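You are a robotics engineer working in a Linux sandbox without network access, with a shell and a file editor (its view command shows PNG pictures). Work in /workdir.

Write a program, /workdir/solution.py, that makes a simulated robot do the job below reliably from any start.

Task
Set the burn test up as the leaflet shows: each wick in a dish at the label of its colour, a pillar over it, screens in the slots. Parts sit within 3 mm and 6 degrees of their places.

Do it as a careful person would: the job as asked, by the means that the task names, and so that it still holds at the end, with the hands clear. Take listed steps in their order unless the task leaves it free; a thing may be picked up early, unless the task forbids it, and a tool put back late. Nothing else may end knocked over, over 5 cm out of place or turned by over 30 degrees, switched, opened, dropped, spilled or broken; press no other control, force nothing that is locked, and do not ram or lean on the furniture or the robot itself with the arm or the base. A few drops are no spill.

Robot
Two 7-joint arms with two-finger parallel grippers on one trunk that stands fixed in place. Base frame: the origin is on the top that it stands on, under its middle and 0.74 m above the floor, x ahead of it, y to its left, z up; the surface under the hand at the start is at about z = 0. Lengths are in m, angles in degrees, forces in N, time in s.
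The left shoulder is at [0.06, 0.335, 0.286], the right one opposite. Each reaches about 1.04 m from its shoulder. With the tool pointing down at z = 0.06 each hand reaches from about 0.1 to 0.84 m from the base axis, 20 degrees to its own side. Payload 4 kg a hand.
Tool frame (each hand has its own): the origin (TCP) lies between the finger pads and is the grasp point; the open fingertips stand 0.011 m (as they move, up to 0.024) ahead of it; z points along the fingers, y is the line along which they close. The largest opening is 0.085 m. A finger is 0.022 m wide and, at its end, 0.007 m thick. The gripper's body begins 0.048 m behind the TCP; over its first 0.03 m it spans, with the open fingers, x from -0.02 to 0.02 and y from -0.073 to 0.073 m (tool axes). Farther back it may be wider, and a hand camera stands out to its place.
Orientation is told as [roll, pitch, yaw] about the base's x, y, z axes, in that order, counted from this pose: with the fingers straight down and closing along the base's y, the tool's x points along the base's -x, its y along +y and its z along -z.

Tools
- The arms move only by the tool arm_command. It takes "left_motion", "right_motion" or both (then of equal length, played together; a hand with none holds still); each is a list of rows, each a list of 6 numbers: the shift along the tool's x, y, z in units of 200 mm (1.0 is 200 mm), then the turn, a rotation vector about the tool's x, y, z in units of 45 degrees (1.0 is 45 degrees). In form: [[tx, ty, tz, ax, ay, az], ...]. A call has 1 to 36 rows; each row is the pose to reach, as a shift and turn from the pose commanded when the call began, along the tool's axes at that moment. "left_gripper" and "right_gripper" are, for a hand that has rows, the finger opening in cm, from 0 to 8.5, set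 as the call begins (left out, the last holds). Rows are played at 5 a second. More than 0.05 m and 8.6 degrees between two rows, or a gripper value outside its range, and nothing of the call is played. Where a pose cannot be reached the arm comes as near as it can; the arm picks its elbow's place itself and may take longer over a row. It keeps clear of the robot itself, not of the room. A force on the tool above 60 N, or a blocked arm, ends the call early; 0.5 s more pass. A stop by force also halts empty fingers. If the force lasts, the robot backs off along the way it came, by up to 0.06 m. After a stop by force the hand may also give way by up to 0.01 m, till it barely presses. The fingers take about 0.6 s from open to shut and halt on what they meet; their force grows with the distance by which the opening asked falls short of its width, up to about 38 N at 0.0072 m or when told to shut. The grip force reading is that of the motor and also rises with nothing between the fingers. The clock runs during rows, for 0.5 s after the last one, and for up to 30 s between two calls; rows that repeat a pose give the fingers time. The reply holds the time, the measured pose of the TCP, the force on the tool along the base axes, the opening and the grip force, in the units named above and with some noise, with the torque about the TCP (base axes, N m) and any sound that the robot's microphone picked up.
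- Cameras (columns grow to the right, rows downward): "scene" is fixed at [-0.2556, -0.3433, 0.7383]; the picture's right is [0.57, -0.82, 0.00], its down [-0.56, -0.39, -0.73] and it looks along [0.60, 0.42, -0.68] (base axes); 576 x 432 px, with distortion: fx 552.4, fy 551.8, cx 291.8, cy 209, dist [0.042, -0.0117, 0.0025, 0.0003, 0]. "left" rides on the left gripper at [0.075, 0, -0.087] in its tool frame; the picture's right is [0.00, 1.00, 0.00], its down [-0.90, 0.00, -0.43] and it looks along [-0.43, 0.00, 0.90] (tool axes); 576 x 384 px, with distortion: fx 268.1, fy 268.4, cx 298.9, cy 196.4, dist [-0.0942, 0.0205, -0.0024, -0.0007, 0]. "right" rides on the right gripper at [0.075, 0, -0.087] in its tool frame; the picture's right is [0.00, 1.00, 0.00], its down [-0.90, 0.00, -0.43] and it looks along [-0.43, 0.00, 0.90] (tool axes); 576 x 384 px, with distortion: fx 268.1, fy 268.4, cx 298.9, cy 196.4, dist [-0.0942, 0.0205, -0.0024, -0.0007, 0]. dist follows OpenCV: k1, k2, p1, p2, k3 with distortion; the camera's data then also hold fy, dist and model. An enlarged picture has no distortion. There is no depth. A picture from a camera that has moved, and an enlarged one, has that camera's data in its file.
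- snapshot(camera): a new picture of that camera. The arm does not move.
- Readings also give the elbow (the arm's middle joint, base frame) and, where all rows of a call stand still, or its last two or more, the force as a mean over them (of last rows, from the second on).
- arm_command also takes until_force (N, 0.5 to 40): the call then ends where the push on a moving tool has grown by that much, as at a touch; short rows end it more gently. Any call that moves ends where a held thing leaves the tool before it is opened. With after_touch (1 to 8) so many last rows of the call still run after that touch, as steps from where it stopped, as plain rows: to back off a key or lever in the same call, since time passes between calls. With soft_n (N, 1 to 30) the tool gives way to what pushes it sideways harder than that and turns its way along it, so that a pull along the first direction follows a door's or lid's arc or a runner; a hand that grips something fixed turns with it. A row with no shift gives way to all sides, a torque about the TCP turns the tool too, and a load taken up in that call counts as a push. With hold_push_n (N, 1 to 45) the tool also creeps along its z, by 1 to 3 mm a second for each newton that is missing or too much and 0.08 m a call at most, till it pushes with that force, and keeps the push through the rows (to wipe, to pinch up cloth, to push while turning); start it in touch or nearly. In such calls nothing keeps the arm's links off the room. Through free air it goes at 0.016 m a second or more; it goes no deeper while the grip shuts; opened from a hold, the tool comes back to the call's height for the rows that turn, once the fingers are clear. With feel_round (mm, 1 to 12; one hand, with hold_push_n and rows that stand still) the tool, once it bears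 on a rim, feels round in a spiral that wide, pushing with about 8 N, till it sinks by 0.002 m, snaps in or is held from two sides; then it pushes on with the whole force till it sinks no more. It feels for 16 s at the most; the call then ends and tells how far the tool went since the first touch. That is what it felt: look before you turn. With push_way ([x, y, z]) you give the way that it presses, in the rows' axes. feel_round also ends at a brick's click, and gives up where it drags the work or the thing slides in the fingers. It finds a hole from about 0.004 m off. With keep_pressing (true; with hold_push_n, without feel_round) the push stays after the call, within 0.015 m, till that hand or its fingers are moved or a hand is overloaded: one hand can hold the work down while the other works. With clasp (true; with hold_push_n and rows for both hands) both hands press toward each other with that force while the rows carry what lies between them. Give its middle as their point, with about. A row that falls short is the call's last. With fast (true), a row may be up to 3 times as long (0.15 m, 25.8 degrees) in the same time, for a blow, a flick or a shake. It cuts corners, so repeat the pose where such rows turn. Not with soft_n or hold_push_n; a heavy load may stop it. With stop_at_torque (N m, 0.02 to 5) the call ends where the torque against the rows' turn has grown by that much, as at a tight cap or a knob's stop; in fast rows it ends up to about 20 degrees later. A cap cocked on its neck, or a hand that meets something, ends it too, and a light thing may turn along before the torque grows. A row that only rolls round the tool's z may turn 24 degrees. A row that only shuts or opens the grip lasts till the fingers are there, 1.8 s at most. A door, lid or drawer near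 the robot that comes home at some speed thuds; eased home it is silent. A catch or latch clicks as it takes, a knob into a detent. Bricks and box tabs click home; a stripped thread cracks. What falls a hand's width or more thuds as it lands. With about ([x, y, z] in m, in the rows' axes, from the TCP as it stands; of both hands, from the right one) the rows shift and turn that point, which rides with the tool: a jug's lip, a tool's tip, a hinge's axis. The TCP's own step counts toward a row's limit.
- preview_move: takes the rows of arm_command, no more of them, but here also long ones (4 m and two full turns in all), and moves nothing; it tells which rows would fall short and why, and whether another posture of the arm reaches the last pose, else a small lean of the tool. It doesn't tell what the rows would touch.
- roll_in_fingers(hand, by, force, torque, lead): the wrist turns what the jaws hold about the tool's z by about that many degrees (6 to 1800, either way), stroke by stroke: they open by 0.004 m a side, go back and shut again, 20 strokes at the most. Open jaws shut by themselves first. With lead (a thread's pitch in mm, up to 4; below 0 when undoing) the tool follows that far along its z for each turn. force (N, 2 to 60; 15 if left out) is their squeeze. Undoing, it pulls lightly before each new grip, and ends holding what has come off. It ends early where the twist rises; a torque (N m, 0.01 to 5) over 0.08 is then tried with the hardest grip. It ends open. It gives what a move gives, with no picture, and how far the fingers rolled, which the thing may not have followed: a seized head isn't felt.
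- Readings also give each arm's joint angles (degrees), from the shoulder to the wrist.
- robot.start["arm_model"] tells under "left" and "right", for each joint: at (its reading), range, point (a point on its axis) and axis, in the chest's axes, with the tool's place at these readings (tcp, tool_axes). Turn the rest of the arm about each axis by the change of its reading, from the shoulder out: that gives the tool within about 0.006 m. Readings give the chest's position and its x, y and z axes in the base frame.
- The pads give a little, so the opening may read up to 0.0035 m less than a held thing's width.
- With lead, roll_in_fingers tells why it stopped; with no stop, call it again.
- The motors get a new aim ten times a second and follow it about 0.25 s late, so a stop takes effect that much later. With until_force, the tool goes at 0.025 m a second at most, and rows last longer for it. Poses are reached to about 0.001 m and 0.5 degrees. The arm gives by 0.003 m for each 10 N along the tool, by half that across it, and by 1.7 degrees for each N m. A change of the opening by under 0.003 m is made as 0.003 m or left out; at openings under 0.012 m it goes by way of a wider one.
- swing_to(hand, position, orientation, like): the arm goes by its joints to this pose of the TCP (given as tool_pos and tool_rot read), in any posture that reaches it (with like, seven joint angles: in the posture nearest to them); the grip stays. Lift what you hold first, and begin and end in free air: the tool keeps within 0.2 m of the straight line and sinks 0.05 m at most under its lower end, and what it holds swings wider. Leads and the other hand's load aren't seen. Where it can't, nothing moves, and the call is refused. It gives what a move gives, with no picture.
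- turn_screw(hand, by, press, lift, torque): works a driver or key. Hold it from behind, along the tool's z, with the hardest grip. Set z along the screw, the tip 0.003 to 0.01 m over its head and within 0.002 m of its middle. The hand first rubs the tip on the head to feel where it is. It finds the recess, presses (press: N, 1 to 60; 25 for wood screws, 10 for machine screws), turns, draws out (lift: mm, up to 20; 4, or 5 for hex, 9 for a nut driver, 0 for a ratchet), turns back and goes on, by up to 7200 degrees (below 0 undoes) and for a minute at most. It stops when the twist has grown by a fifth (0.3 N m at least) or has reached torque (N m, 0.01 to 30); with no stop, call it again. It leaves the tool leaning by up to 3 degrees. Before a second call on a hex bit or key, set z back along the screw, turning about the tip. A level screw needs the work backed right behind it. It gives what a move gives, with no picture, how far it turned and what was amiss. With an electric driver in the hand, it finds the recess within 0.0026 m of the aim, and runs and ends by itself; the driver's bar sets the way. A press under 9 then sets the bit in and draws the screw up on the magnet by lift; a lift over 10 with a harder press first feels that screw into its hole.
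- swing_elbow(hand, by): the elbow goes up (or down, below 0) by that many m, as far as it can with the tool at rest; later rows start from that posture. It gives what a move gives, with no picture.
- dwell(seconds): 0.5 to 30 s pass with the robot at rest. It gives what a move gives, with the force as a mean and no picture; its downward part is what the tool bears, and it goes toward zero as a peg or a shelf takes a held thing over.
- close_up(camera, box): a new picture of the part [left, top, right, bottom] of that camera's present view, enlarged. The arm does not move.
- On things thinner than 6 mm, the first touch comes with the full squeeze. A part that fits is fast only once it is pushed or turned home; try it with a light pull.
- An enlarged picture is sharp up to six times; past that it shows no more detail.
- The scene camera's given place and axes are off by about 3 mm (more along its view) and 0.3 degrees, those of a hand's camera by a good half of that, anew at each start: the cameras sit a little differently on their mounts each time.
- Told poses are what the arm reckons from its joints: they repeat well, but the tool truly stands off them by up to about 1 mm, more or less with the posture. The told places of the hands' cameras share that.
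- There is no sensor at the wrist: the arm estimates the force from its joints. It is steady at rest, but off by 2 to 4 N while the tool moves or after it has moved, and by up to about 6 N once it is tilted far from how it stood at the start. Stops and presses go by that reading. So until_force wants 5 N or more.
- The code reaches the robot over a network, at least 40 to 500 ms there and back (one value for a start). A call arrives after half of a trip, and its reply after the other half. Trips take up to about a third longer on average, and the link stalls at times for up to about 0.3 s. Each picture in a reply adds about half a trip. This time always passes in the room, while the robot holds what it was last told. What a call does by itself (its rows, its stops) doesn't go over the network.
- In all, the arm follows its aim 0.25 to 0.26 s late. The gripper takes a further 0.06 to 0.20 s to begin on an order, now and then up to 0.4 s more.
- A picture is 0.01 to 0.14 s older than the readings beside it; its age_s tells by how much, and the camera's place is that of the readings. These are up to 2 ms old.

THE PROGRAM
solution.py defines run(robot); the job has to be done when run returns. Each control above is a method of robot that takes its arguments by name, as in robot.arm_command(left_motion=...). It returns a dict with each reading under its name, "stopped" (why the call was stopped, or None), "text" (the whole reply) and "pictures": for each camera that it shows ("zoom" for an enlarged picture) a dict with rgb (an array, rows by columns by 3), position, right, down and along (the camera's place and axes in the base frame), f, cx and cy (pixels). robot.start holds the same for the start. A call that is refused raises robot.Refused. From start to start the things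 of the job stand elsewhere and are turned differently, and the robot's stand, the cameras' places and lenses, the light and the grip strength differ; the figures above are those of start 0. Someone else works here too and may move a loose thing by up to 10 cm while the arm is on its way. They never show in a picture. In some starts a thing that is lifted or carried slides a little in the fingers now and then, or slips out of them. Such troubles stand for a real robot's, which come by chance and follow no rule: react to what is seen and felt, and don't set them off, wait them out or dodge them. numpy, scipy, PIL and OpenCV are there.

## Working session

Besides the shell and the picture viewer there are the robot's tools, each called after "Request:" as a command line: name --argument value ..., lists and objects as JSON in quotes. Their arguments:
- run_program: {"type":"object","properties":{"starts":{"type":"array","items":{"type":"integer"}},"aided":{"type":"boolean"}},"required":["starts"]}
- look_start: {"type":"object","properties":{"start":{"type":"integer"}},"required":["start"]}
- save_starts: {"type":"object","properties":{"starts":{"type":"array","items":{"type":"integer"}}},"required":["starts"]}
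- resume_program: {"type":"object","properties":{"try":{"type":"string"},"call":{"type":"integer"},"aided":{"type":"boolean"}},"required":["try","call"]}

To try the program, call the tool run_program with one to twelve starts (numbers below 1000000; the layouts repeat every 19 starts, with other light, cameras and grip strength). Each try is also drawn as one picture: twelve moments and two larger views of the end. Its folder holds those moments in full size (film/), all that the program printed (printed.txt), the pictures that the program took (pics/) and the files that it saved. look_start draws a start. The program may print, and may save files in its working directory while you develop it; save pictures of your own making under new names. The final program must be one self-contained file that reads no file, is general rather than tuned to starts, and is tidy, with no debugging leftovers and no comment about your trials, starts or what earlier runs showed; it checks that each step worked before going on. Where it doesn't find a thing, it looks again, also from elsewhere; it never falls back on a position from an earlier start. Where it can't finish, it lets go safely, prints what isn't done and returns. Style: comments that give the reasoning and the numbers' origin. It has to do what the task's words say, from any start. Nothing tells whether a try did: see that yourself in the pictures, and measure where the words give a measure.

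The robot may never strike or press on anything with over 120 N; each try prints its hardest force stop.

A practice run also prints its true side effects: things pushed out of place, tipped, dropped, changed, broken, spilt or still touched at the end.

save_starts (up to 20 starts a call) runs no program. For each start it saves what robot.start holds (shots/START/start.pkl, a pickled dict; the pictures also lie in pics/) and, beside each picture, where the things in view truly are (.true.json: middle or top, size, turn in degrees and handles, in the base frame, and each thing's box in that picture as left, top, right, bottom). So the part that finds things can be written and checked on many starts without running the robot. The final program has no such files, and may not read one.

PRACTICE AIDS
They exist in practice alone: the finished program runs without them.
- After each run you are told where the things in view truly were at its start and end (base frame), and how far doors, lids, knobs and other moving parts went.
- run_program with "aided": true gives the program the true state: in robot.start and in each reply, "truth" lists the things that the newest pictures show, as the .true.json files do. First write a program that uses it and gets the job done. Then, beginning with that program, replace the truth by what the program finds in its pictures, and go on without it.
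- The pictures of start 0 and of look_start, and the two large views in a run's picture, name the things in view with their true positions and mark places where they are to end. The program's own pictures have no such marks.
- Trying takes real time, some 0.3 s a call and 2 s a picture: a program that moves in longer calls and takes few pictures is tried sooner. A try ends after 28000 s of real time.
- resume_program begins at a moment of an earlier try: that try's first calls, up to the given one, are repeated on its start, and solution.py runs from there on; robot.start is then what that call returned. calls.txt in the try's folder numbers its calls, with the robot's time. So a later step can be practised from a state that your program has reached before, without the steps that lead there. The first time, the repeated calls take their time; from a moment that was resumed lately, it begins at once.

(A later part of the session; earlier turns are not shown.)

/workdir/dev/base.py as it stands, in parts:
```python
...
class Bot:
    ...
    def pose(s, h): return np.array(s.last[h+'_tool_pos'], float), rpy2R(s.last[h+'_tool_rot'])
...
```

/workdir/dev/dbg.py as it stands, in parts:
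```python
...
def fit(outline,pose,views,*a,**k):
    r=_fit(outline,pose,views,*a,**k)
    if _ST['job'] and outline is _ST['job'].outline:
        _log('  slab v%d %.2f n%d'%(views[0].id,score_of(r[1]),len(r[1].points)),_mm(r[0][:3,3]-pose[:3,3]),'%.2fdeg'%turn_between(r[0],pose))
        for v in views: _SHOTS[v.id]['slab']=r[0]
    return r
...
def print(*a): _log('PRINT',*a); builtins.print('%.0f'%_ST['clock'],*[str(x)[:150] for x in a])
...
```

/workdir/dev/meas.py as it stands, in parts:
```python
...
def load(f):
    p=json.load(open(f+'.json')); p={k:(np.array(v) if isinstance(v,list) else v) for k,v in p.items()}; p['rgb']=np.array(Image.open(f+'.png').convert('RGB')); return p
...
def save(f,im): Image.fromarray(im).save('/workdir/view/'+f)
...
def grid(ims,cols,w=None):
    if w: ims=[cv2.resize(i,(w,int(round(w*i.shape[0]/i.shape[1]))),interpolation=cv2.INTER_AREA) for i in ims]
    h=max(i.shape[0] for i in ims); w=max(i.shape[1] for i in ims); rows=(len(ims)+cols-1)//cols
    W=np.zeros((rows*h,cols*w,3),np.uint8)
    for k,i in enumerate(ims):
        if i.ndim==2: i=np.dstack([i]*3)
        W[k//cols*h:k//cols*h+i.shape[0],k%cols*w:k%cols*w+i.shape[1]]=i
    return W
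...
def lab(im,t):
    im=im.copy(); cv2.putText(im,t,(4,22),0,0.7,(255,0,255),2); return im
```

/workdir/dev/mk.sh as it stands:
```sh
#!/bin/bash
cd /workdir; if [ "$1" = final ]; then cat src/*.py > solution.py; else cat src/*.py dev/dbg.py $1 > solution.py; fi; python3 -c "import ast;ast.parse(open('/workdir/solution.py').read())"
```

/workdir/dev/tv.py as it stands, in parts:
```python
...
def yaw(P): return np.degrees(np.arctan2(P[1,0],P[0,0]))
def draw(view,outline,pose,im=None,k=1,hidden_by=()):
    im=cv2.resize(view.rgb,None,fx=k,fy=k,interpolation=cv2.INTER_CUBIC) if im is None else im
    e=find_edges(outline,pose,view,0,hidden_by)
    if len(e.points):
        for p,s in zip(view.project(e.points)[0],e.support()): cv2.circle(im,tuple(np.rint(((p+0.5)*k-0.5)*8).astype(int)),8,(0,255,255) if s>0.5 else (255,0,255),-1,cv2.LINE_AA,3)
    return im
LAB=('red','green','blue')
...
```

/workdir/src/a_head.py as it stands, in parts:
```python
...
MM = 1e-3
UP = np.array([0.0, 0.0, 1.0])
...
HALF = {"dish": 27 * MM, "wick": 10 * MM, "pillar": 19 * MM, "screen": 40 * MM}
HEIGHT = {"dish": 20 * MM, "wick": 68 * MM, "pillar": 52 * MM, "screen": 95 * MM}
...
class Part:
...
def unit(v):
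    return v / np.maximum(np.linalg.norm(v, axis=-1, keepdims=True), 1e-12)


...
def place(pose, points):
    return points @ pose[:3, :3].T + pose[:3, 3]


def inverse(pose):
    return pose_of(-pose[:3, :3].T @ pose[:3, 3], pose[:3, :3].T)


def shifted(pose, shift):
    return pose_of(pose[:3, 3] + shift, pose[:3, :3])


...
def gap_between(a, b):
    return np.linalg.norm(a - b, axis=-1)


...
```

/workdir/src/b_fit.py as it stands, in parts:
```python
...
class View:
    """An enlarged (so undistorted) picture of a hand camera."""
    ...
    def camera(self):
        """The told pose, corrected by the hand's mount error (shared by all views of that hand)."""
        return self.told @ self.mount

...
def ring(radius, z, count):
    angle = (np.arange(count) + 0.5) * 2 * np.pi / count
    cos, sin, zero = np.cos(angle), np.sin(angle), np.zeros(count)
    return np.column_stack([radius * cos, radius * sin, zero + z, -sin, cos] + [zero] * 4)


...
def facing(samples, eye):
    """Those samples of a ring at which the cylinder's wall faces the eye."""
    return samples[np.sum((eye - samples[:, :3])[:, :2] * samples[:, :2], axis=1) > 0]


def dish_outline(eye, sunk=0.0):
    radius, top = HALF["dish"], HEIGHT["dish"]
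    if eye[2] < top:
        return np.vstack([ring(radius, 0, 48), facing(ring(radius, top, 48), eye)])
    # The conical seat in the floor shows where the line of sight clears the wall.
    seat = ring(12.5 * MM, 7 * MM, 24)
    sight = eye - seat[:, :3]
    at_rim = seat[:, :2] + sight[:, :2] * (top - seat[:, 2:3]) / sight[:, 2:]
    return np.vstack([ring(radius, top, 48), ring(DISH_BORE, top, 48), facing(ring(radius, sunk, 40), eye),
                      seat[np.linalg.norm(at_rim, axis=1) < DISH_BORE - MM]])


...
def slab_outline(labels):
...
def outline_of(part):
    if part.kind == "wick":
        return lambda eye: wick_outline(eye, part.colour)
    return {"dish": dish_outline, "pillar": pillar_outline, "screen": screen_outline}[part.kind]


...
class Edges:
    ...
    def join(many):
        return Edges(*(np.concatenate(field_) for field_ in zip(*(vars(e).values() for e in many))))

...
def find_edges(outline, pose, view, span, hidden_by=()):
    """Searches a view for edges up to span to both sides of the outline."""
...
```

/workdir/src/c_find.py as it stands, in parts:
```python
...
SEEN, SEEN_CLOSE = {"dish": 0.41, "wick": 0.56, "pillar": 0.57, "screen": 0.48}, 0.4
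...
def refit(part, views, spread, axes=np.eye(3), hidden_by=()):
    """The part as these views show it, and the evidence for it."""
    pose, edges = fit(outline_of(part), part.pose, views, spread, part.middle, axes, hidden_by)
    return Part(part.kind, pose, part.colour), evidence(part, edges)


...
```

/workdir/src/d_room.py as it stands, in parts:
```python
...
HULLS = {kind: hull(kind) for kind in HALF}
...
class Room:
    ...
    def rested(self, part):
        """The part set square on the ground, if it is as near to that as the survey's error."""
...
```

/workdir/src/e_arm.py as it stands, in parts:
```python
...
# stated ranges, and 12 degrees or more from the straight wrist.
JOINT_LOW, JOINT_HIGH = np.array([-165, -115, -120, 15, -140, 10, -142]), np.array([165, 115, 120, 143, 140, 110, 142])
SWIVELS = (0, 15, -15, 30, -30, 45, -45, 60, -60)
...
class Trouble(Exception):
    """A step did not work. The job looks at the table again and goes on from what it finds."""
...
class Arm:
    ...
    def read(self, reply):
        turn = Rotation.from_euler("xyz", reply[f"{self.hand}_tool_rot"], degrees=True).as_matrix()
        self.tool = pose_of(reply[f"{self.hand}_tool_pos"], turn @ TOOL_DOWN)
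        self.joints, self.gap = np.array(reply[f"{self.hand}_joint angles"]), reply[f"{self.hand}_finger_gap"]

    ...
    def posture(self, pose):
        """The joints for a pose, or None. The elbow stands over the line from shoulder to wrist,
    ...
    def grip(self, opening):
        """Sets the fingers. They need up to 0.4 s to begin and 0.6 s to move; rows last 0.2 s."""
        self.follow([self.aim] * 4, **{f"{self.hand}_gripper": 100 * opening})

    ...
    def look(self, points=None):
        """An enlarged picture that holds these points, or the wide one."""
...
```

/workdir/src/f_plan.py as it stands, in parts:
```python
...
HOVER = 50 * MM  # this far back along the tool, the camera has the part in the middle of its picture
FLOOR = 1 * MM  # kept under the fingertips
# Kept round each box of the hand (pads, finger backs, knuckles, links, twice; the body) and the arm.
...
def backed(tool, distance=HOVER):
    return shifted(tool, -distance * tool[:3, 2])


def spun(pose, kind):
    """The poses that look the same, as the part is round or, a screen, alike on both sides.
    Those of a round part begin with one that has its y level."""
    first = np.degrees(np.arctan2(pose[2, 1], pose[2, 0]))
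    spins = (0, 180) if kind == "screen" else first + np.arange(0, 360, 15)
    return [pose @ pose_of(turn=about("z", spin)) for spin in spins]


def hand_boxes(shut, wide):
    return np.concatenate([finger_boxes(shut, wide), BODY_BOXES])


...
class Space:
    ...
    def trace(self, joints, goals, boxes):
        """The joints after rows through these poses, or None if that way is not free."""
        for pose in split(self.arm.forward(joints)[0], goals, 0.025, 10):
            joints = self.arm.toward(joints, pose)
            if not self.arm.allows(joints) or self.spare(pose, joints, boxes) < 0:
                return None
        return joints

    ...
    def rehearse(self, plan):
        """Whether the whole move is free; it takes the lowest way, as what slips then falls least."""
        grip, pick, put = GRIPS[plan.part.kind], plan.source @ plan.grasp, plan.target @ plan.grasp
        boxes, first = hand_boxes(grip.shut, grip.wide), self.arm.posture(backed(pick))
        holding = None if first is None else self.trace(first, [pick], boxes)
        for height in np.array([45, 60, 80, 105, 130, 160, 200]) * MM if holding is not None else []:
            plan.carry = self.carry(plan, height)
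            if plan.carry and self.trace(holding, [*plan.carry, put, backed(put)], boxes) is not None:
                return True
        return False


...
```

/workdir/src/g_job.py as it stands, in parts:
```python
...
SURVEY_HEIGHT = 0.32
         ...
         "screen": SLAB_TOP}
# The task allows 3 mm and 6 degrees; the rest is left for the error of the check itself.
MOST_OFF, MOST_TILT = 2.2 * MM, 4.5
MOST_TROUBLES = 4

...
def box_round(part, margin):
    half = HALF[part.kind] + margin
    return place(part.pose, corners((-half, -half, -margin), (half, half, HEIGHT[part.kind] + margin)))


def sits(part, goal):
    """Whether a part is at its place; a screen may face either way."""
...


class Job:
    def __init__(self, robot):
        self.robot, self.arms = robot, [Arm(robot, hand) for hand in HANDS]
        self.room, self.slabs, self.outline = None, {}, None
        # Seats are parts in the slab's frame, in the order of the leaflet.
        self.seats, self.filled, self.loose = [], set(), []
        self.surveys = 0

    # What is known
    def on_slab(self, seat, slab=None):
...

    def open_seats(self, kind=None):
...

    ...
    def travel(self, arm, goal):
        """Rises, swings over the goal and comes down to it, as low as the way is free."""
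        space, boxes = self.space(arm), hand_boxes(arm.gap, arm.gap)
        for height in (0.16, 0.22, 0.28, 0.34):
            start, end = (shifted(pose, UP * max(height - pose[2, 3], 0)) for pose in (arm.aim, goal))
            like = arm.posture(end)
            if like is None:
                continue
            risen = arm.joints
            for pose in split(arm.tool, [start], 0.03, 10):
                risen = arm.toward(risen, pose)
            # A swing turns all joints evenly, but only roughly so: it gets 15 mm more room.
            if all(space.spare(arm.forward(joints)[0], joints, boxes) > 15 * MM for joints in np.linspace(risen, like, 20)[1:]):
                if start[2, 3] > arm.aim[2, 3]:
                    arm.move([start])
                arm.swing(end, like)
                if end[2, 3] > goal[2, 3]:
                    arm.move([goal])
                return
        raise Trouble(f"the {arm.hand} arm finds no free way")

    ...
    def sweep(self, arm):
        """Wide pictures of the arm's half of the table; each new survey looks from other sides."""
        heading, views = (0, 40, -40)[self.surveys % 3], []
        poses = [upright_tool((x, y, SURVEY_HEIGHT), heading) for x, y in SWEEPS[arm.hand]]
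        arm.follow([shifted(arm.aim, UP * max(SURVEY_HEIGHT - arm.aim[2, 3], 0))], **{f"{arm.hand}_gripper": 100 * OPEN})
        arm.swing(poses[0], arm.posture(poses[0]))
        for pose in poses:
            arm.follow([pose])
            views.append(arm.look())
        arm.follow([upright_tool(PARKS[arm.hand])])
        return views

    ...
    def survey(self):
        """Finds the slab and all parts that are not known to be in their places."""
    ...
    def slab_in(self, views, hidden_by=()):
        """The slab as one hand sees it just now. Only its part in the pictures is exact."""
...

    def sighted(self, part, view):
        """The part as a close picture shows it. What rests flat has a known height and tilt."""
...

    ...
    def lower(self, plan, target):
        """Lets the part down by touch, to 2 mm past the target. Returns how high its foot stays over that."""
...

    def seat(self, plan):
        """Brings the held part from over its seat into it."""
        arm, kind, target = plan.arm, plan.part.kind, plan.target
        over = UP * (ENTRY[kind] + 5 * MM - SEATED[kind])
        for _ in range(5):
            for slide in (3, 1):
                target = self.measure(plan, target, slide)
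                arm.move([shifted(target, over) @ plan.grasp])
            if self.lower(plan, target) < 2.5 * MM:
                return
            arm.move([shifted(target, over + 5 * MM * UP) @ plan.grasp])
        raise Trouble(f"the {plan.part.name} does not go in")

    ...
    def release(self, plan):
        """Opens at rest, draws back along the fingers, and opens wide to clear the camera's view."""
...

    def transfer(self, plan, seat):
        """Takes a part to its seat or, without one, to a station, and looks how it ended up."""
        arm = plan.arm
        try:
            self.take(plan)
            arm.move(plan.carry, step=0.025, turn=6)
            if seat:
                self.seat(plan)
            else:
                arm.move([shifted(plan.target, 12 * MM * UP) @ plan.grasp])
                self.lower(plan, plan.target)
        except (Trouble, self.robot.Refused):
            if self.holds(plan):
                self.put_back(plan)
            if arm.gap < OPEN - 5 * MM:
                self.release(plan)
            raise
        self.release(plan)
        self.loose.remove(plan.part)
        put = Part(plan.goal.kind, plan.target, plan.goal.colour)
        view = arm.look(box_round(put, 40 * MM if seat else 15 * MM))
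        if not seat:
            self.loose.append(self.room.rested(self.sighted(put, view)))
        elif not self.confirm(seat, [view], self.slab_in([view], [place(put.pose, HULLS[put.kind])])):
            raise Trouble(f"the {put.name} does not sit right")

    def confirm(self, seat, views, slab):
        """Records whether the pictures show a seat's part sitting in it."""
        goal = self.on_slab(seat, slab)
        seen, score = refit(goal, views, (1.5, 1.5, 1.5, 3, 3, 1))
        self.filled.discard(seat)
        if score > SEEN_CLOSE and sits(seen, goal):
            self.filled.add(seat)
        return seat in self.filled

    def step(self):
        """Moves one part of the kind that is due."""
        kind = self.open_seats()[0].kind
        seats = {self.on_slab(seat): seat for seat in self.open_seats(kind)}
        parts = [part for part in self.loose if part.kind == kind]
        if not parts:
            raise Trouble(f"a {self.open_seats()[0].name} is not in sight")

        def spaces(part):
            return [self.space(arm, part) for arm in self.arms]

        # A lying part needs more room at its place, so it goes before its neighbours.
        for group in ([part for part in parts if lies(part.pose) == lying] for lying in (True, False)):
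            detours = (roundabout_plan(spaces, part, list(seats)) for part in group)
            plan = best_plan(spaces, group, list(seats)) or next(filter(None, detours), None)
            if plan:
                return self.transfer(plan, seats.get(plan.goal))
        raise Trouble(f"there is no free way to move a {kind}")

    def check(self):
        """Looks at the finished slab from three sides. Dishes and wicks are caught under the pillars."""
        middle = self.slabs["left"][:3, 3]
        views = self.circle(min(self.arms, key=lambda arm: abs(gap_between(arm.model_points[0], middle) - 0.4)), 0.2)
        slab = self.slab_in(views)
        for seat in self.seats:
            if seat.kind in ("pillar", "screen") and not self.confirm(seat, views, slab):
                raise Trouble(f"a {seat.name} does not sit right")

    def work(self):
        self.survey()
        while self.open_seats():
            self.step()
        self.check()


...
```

```bash
cd /workdir; cat >> dev/tv.py <<'E'
def looks(run):
    L=pickle.load(open(f'/workdir/runs/{run}/looks.pkl','rb')); out=[]
    for i,s in enumerate(L):
        p=s['pic']; p['rgb']=cv2.imdecode(p.pop('png'),1); v=View(p,s['hand'],s['tool'],s['gap'],s['mount']); v.rgb=p['rgb']; v.s=s; v.id=i; v.gap=s['gap']; out.append(v)
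    return out
def show(v,k=1,which=3):
    im=cv2.resize(v.rgb,None,fx=k,fy=k,interpolation=cv2.INTER_CUBIC)
    for f in v.s['fits']: draw(v,outline_of(Part(f[0],f[which],f[1])),f[which],im,k)
    if 'slab' in v.s: draw(v,slab_outline(LAB),v.s['slab'],im,k)
    return lab(im,'%d'%v.id)
E
cat > dev/a1.py <<'E'
exec(open('dev/tv.py').read())
L=looks('012_start5')
for v in L:
    for f in v.s['fits']:
        P=f[3]; o=[]
        for name,fn in (('outer',lambda e:ring(27*MM,20*MM,96)),('inner',lambda e:ring(24*MM,20*MM,96)),('foot',lambda e:facing(ring(27*MM,0,96),e)),('seat',lambda e:ring(12.5*MM,7*MM,48))):
            e=find_edges(fn,P,v,1*MM); k=np.argmax(e.weights*np.exp(-0.5*(e.offsets/(0.6*MM))**2),1); off=e.offsets[np.arange(len(k)),k]; loc=place(inverse(P),e.points); n=e.normals@P[:3,:3]
            rad=np.sum(n[:,:2]*unit(loc[:,:2]),1); ok=(np.abs(off)<0.9*MM)&(e.weights[np.arange(len(k)),k]>0.5)
            ey=unit(place(inverse(P),v.camera[:3,3])[:2]); c=unit(loc[:,:2])@ey
            o.append(name+' '+' '.join('%5.2f'%(np.median((off/rad)[ok&m])*1000) if (ok&m).sum()>2 else '  -  ' for m in (c>0.7,np.abs(c)<0.7,c<-0.7)))
        if v.id in (30,31,32,34,36,38,53,54,55): print(v.id,' | '.join(o))
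save('a.png',grid([show(L[i],1.3) for i in (30,32,33,38)],2))
E
python3 dev/a1.py
```

```text
30 outer  0.06  0.08  0.06 | inner  0.00 -0.10 -0.14 | foot -0.28 -0.06   -   | seat  0.04 -0.05 -0.16
31 outer  0.01  0.12  0.05 | inner -0.03  0.04 -0.14 | foot -0.28 -0.02   -   | seat  0.12  0.08 -0.17
32 outer  0.01  0.09 -0.04 | inner -0.01  0.08 -0.03 | foot -0.26 -0.02   -   | seat  0.14  0.02 -0.20
34 outer  0.01  0.13 -0.07 | inner -0.05  0.10 -0.05 | foot -0.44 -0.03   -   | seat  0.33  0.05 -0.27
36 outer  0.09  0.19  0.00 | inner -0.02  0.12 -0.16 | foot -0.51 -0.04   -   | seat  0.51  0.07 -0.34
38 outer  0.06  0.24  0.08 | inner -0.01  0.10 -0.29 | foot -0.80 -0.10   -   | seat -0.39 -0.08 -0.43
53 outer  0.04  0.06  0.00 | inner -0.02 -0.04 -0.08 | foot -0.25 -0.04   -   | seat  0.08 -0.01 -0.12
54 outer -0.00  0.11  0.06 | inner -0.04  0.08 -0.17 | foot -0.28 -0.05   -   | seat  0.13  0.06 -0.20
55 outer -0.00  0.10 -0.02 | inner -0.05  0.08 -0.04 | foot -0.28 -0.01   -   | seat  0.14  0.04 -0.20
```

View /workdir/view/a.png

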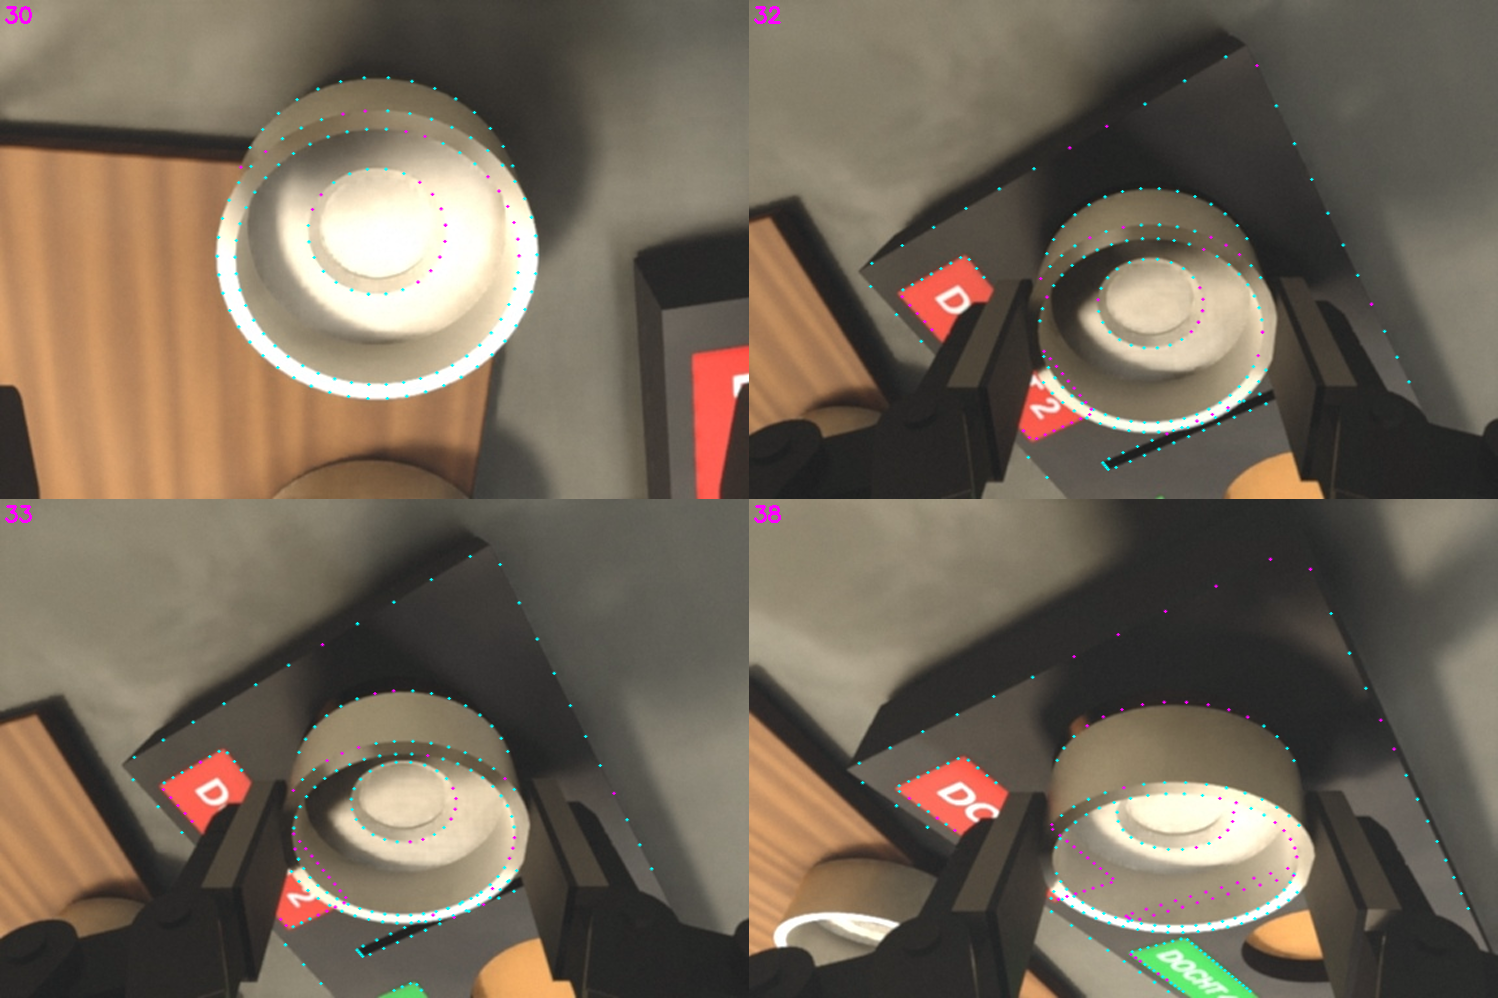

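```bash
cd /workdir; cat > dev/a2.py <<'E'
exec(open('dev/tv.py').read())
from scipy.optimize import least_squares
L=[v for v in looks('012_start5') if v.s['fits']]
def model(p):
    Ri,foot,sr,sz=p[:4]
    def o(eye):
        seat=ring(sr*MM,sz*MM,24); sight=eye-seat[:,:3]; at=seat[:,:2]+sight[:,:2]*(0.02-seat[:,2:3])/sight[:,2:]
        return np.vstack([ring(27*MM,20*MM,48),ring(Ri*MM,20*MM,48),facing(ring(27*MM,foot*MM,40),eye),seat[np.linalg.norm(at,axis=1)<23*MM]])
    return o
def ev(p,verbose=False):
    tot=0; E=[]
    for v in L:
        f=v.s['fits'][0]; P,e=fit(model(p),f[3],[v],(2,2,2,2,2,0),place(f[3],UP*0.01))
        k=np.argmax(e.weights*np.exp(-0.5*(e.offsets/(0.5*MM))**2),1); off=e.offsets[np.arange(len(k)),k]; w=e.weights[np.arange(len(k)),k]
        tot+=np.mean(w*np.exp(-0.5*(off/(0.15*MM))**2))
        t=min([t for t in v.s['truth'] if 'drip' in t['name']],key=lambda t:gap_between(np.array(t['centre']),P[:3,3])); E.append(np.r_[(place(P,UP*0.01)-t['centre'])*1000,v.gap])
    E=np.array(E)
    if verbose: print(p,round(tot/len(L),3),'hover',E[E[:,3]>0.07,:3].mean(0).round(2),'held',E[E[:,3]<0.07,:3].mean(0).round(2))
    return tot
p=np.array([24,0,12.5,7.0]); ev(p,1)
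for it in range(2):
  for i,d in enumerate((0.1,0.25,0.1,0.2)):
    c=[p+np.eye(4)[i]*d*k for k in (-2,-1,0,1,2)]; p=max(c,key=ev)
  ev(p,1)
st=pickle.load(open('runs/012_start5/state1.pkl','rb')); print({h:(S[:3,3]*1000,yaw(S)) for h,S in st['slabs'].items()})
E
python3 dev/a2.py
```

```text
[24.   0.  12.5  7. ] 0.614 hover [-0.23 -0.41 -0.48] held [-0.69 -0.33 -0.9 ]
[24.   0.5 12.5  6.8] 0.69 hover [-0.18 -0.41 -0.39] held [-0.59 -0.36 -0.78]
[24.   1.  12.5  6.8] 0.752 hover [-0.11 -0.41 -0.28] held [-0.36 -0.46 -0.57]
{'left': (array([308.971 , 172.0025,   0.    ]), np.float64(-170.46669152728066)), 'right': (array([307.8085, 172.6202,   0.    ]), np.float64(-170.2971559841293))}
```

```bash
cd /workdir; sed -i 's/p=np.array(\[24,0,12.5,7.0\]); ev(p,1)/p=np.array([24,1.25,12.5,7.0]); ev(p,1)/; s/range(2):/range(3):/; s/(0.1,0.25,0.1,0.2)/(0.05,0.15,0.05,0.1)/' dev/a2.py; python3 dev/a2.py; cat > dev/a3.py <<'E'
exec(open('dev/tv.py').read())
L=looks('012_start5'); v=L[40]
save('a.png',cv2.resize(v.rgb[120:360,0:480],None,fx=3,fy=3,interpolation=cv2.INTER_CUBIC))
E
python3 dev/a3.py
```

```text
[24.    1.25 12.5   7.  ] 0.762 hover [-0.05 -0.41 -0.21] held [-0.19 -0.53 -0.43]
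[24.    1.55 12.5   6.9 ] 0.773 hover [-0.   -0.42 -0.14] held [-0.05 -0.58 -0.29]
[23.95  1.4  12.5   6.9 ] 0.778 hover [-0.   -0.41 -0.1 ] held [-0.1  -0.55 -0.32]
[23.95  1.4  12.5   6.9 ] 0.778 hover [-0.   -0.41 -0.1 ] held [-0.1  -0.55 -0.32]
{'left': (array([308.971 , 172.0025,   0.    ]), np.float64(-170.46669152728066)), 'right': (array([307.8085, 172.6202,   0.    ]), np.float64(-170.2971559841293))}
```

View /workdir/view/a.png

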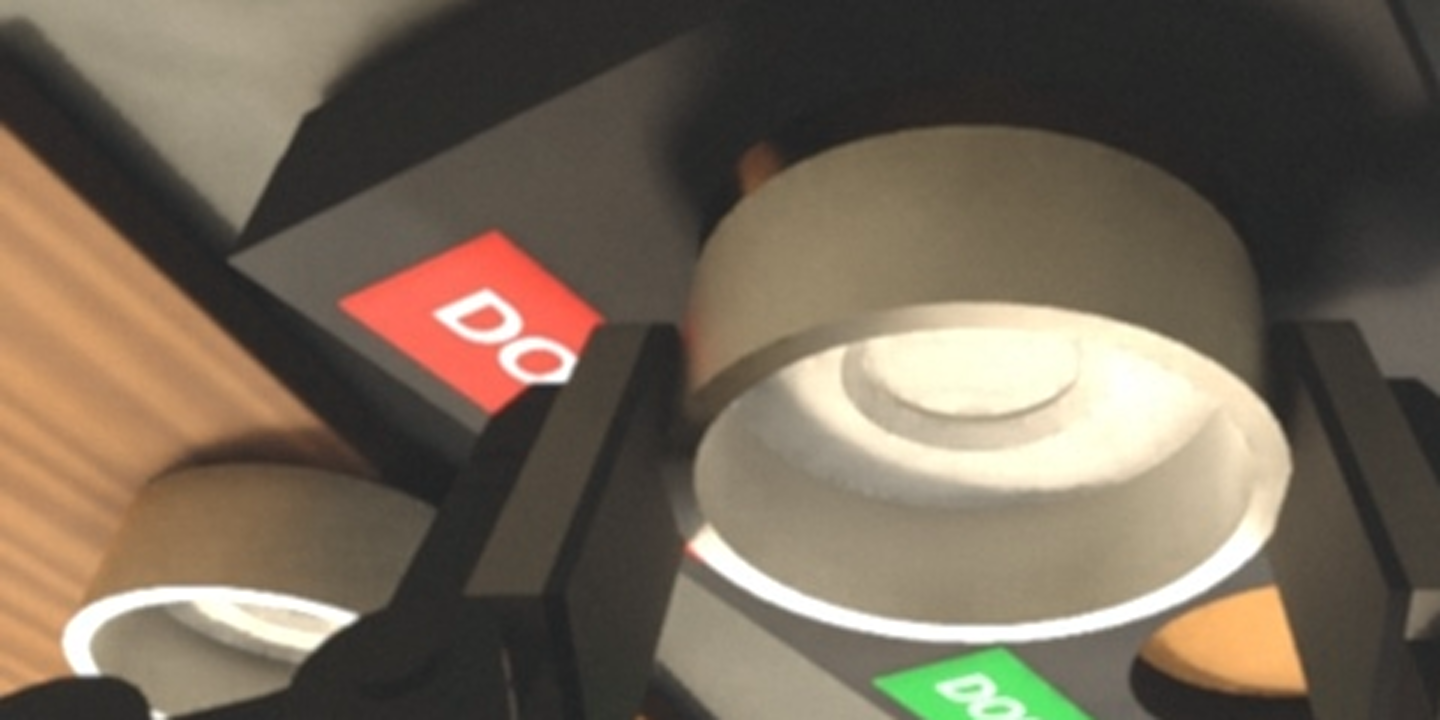

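```bash
cd /workdir; python3 - <<'E'
s=open('src/b_fit.py').read()
s=s.replace('''def dish_outline(eye, sunk=0.0):
    radius, top = HALF["dish"], HEIGHT["dish"]
    if eye[2] < top:
        return np.vstack([ring(radius, 0, 48), facing(ring(radius, top, 48), eye)])''','''def dish_outline(eye):
    """The wall begins over a chamfer of 1.5 mm."""
    radius, top = HALF["dish"], HEIGHT["dish"]
    foot = ring(radius, 1.5 * MM, 40)
    if eye[2] < top:
        return np.vstack([foot if eye[2] < 0 else facing(foot, eye), facing(ring(radius, top, 48), eye)])''').replace("facing(ring(radius, sunk, 40), eye),","facing(foot, eye),")
open('src/b_fit.py','w').write(s)
s=open('src/e_arm.py').read()
s=s.replace("np.array([-165, -115, -120, 15, -140, 10, -142])","np.array([-165, -115, -120, 22, -140, 10, -142])")
open('src/e_arm.py','w').write(s)
s=open('src/f_plan.py').read()
s=s.replace('''def spun(pose''','''def raised(tool, height):
    return shifted(tool, UP * max(height - tool[2, 3], 0))


def spun(pose''')
s=s.replace('''        boxes, first = hand_boxes(grip.shut, grip.wide), self.arm.posture(backed(pick))
        holding = None if first is None else self.trace(first, [pick], boxes)
''','''        entry = raised(backed(pick), SWING_HEIGHTS[0])
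        boxes, first = hand_boxes(grip.shut, grip.wide), self.arm.posture(entry)
        holding = None if first is None else self.trace(first, [backed(pick), pick], boxes)
''').replace("[*plan.carry, put, backed(put)]","[*plan.carry, put, backed(put), raised(backed(put), SWING_HEIGHTS[0])]")
s=s.replace("FLOOR = 1 * MM","SWING_HEIGHTS = (0.16, 0.22, 0.28, 0.34)  # the lowest clears all parts, the highest the leaflet too\nFLOOR = 1 * MM")
open('src/f_plan.py','w').write(s)
s=open('src/g_job.py').read()
s=s.replace('''        for height in (0.16, 0.22, 0.28, 0.34):
            start, end = (shifted(pose, UP * max(height - pose[2, 3], 0)) for pose in (arm.aim, goal))''','''        for height in SWING_HEIGHTS:
            start, end = raised(arm.aim, height), raised(goal, height)''')
s=s.replace("shifted(arm.aim, UP * max(SURVEY_HEIGHT - arm.aim[2, 3], 0))","raised(arm.aim, SURVEY_HEIGHT)")
s=s.replace('''            if self.lower(plan, target) < 2.5 * MM:''','''            if self.lower(plan, target) < SHORT[kind]:''')
s=s.replace('''# The task allows 3 mm''','''# How far short of its seat a part may be let go. A dish has only 0.6 mm of play, but one that
# rests on the recess's rim tips in when it is free; so does a wick's tab in its conical seat.
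SHORT = {"dish": 10 * MM, "wick": 3.5 * MM, "pillar": 3.5 * MM, "screen": 3 * MM}
# The task allows 3 mm''')
a=s.index("        self.release(plan)\n        self.loose.remove"); b=s.index("    def step(self):")
s=s[:a]+'''        self.release(plan)
        self.loose.remove(plan.part)
        put = Part(plan.goal.kind, plan.target, plan.goal.colour)
        view = arm.look(box_round(put, 40 * MM if seat else 15 * MM))
        if seat:
            self.confirm(seat, [view], self.slab_in([view], [place(put.pose, HULLS[put.kind])]))
        else:
            self.loose.append(self.room.rested(self.sighted(put, view)))

    def confirm(self, seat, views, slab):
        """Records a seat as filled if its part is seen to sit in it; one that sits askew is loose."""
        goal = self.on_slab(seat, slab)
        seen, score = refit(goal, views, (2, 2, 2, 5, 5, 1))
        self.filled.discard(seat)
        if score < SEEN_CLOSE:
            raise Trouble(f"a {seat.name} is not at its place")
        if sits(seen, goal):
            self.filled.add(seat)
        else:
            self.loose.append(seen)

'''+s[b:]
s=s.replace('''            if seat.kind in ("pillar", "screen") and not self.confirm(seat, views, slab):
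                raise Trouble(f"a {seat.name} does not sit right")

    def work(self):
        self.survey()
        while self.open_seats():
            self.step()
        self.check()
''','''            if seat.kind in ("pillar", "screen"):
                self.confirm(seat, views, slab)

    def work(self):
        self.survey()
        while self.open_seats() and self.moves < MOST_MOVES:
            self.moves += 1
            self.step()
            if not self.open_seats():
                self.check()
''').replace("        self.surveys = 0\n","        self.surveys = self.moves = 0\n").replace("MOST_TROUBLES = 4","MOST_TROUBLES, MOST_MOVES = 4, 18")
open('src/g_job.py','w').write(s)
E
dev/mk.sh
```

```text
(no output)
```

Request:
run_program --starts '[5,0]' --aided true

```text
start 5: the program ran to its end; ended at 526 s after 263 calls; force stops 0; side effects: none; picture: runs/013_start5/film.png
truly, at the start (base frame, m): burn test slab middle [0.309, 0.172, 0.012], turned -170.0 degrees; drip dish middle [0.224, 0.339, 0.019], turned 157.0 degrees; red test wick middle [0.237, 0.417, 0.043], turned -118.0 degrees; test pillar middle [0.24, -0.127, 0.035], turned -89.0 degrees; drip dish middle [0.367, 0.302, 0.019], turned 74.0 degrees; green test wick middle [0.4, 0.41, 0.043], turned -35.0 degrees; test pillar middle [0.275, -0.229, 0.035], turned -56.0 degrees; drip dish middle [0.449, 0.301, 0.019], turned -177.0 degrees; blue test wick middle [0.463, 0.386, 0.043], turned 16.0 degrees; test pillar middle [0.299, -0.17, 0.035], turned -89.0 degrees; draught screen middle [0.364, -0.169, 0.057], turned -89.0 degrees; draught screen middle [0.429, -0.167, 0.057], turned -89.0 degrees; green t-shirt middle [0.344, -0.393, 0.036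], its own corners (two of the hem, then the upper outer ends) [[0.264, -0.39, 0.003], [0.339, -0.371, 0.002], [0.362, -0.493, 0.001], [0.284, -0.322, 0.003]], the middle of its top edge [0.437, -0.447, 0.002], 18% lying open; burn test leaflet middle [0.631, 0.065, 0.133], turned -90.0 degrees; screen board middle [0.331, -0.17, 0.014], turned -89.0 degrees; dish board middle [0.343, 0.364, 0.005], turned -95.0 degrees
truly, at the end (base frame, m): burn test slab middle [0.309, 0.172, 0.012], turned -170.0 degrees; drip dish middle [0.212, 0.148, 0.025], turned -163.0 degrees; test pillar middle [0.41, 0.181, 0.048], turned -34.0 degrees; drip dish middle [0.311, 0.165, 0.025], turned 84.0 degrees; green test wick middle [0.311, 0.164, 0.053], turned -86.0 degrees; test pillar middle [0.275, -0.229, 0.035], turned -56.0 degrees; drip dish middle [0.409, 0.181, 0.025], turned 177.0 degrees; blue test wick middle [0.212, 0.147, 0.053], turned -49.0 degrees; test pillar middle [0.299, -0.17, 0.035], turned -89.0 degrees; draught screen middle [0.364, -0.169, 0.057], turned -89.0 degrees; draught screen middle [0.429, -0.167, 0.057], turned -89.0 degrees; green t-shirt middle [0.344, -0.393, 0.036], its own corners (two of the hem, then the upper outer ends) [[0.264, -0.39, 0.003], [0.339, -0.371, 0.002], [0.362, -0.493, 0.001], [0.284, -0.322, 0.003]], the middle of its top edge [0.437, -0.447, 0.002], 18% lying open; yellow tea towel middle [0.332, 0.643, 0.021], its own corners [[0.427, 0.724, 0.001], [0.379, 0.636, 0.001], [0.384, 0.552, 0.001], [0.159, 0.699, 0.001]], 24% lying open; screen board middle [0.331, -0.17, 0.014], turned -89.0 degrees; dish board middle [0.343, 0.364, 0.005], turned -95.0 degrees
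372 Trouble: the left arm finds no free way
418 Trouble: the left arm finds no free way
470 Trouble: the left arm finds no free way
516 Trouble: the left arm finds no free way
525 Not done: pillar, pillar, screen, screen

start 0: the program ran to its end; ended at 897 s after 469 calls; force stops 0; side effects: none; picture: runs/013_start0/film.png
truly, at the start (base frame, m): burn test slab middle [0.328, 0.17, 0.012], turned 177.0 degrees; drip dish middle [0.231, 0.321, 0.018], turned 84.0 degrees; red test wick middle [0.258, 0.494, 0.034], turned -123.0 degrees; test pillar middle [0.167, -0.122, 0.026], turned 101.0 degrees; drip dish middle [0.358, 0.323, 0.019], turned -77.0 degrees; green test wick middle [0.283, 0.426, 0.043], turned 118.0 degrees; test pillar middle [0.179, -0.195, 0.019], turned 84.0 degrees; drip dish middle [0.458, 0.316, 0.019], turned 89.0 degrees; blue test wick middle [0.378, 0.495, 0.008], turned 17.0 degrees; test pillar middle [0.318, -0.145, 0.035], turned -90.0 degrees; draught screen middle [0.384, -0.145, 0.057], turned -90.0 degrees; draught screen middle [0.449, -0.145, 0.057], turned -90.0 degrees; burn test leaflet middle [0.62, 0.099, 0.133], turned -92.0 degrees; screen board middle [0.35, -0.145, 0.014], turned -90.0 degrees; dish board middle [0.349, 0.362, 0.005], turned -77.0 degrees; green t-shirt middle [0.344, -0.393, 0.036], its own corners (two of the hem, then the upper outer ends) [[0.264, -0.39, 0.003], [0.34, -0.371, 0.002], [0.362, -0.493, 0.001], [0.285, -0.322, 0.003]], the middle of its top edge [0.438, -0.446, 0.002], 18% lying open
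truly, at the end (base frame, m): burn test slab middle [0.328, 0.17, 0.012], turned 177.0 degrees; drip dish middle [0.228, 0.168, 0.025], turned 37.0 degrees; red test wick middle [0.428, 0.157, 0.053], turned -172.0 degrees; test pillar middle [0.329, 0.162, 0.048], turned 143.0 degrees; drip dish middle [0.328, 0.162, 0.025], turned -139.0 degrees; green test wick middle [0.328, 0.162, 0.053], turned 55.0 degrees; test pillar middle [0.428, 0.157, 0.051], turned 54.0 degrees; drip dish middle [0.427, 0.157, 0.025], turned 69.0 degrees; blue test wick middle [0.228, 0.168, 0.053], turned -78.0 degrees; test pillar middle [0.228, 0.167, 0.048], turned -48.0 degrees; draught screen middle [0.382, -0.135, 0.057], turned -90.0 degrees; draught screen middle [0.28, 0.169, 0.056], turned -93.0 degrees; screen board middle [0.349, -0.145, 0.014], turned -90.0 degrees; yellow tea towel middle [0.332, 0.643, 0.021], its own corners [[0.427, 0.724, 0.001], [0.379, 0.636, 0.001], [0.384, 0.552, 0.001], [0.159, 0.699, 0.001]], 24% lying open; green t-shirt middle [0.344, -0.393, 0.036], its own corners (two of the hem, then the upper outer ends) [[0.264, -0.39, 0.003], [0.34, -0.371, 0.002], [0.362, -0.493, 0.001], [0.285, -0.322, 0.003]], the middle of its top edge [0.438, -0.446, 0.002], 18% lying open; dish board middle [0.349, 0.362, 0.005], turned -77.0 degrees
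446 Trouble: the left arm finds no free way
616 Trouble: the screen does not go in
740 Trouble: the screen does not go in
894 Trouble: the screen does not go in
897 Not done: screen
```

```bash
cd /workdir; ls; wc -l src/*.py dev/*.py; cat dev/mk.sh
```

```text
dev
pics
runs
shots
solution.py
src
start0
view
   162 src/a_head.py
   282 src/b_fit.py
   204 src/c_find.py
   110 src/d_room.py
   150 src/e_arm.py
   235 src/f_plan.py
   347 src/g_job.py
    12 dev/a1.py
    25 dev/a2.py
     3 dev/a3.py
    85 dev/base.py
    83 dev/dbg.py
    27 dev/ex1.py
    70 dev/ex2.py
    56 dev/ex3.py
     8 dev/g0.py
    17 dev/g1.py
    13 dev/g2.py
    19 dev/hd.py
    39 dev/kin0.py
    45 dev/meas.py
     7 dev/mkstate.py
    13 dev/mont.py
    15 dev/p1.py
    17 dev/p2.py
    10 dev/p3.py
    10 dev/tfind.py
    30 dev/tplan.py
    51 dev/tv.py
  2145 total
#!/bin/bash
cd /workdir; if [ "$1" = final ]; then cat src/*.py > solution.py; else cat src/*.py dev/dbg.py $1 > solution.py; fi; python3 -c "import ast;ast.parse(open('/workdir/solution.py').read())"
```

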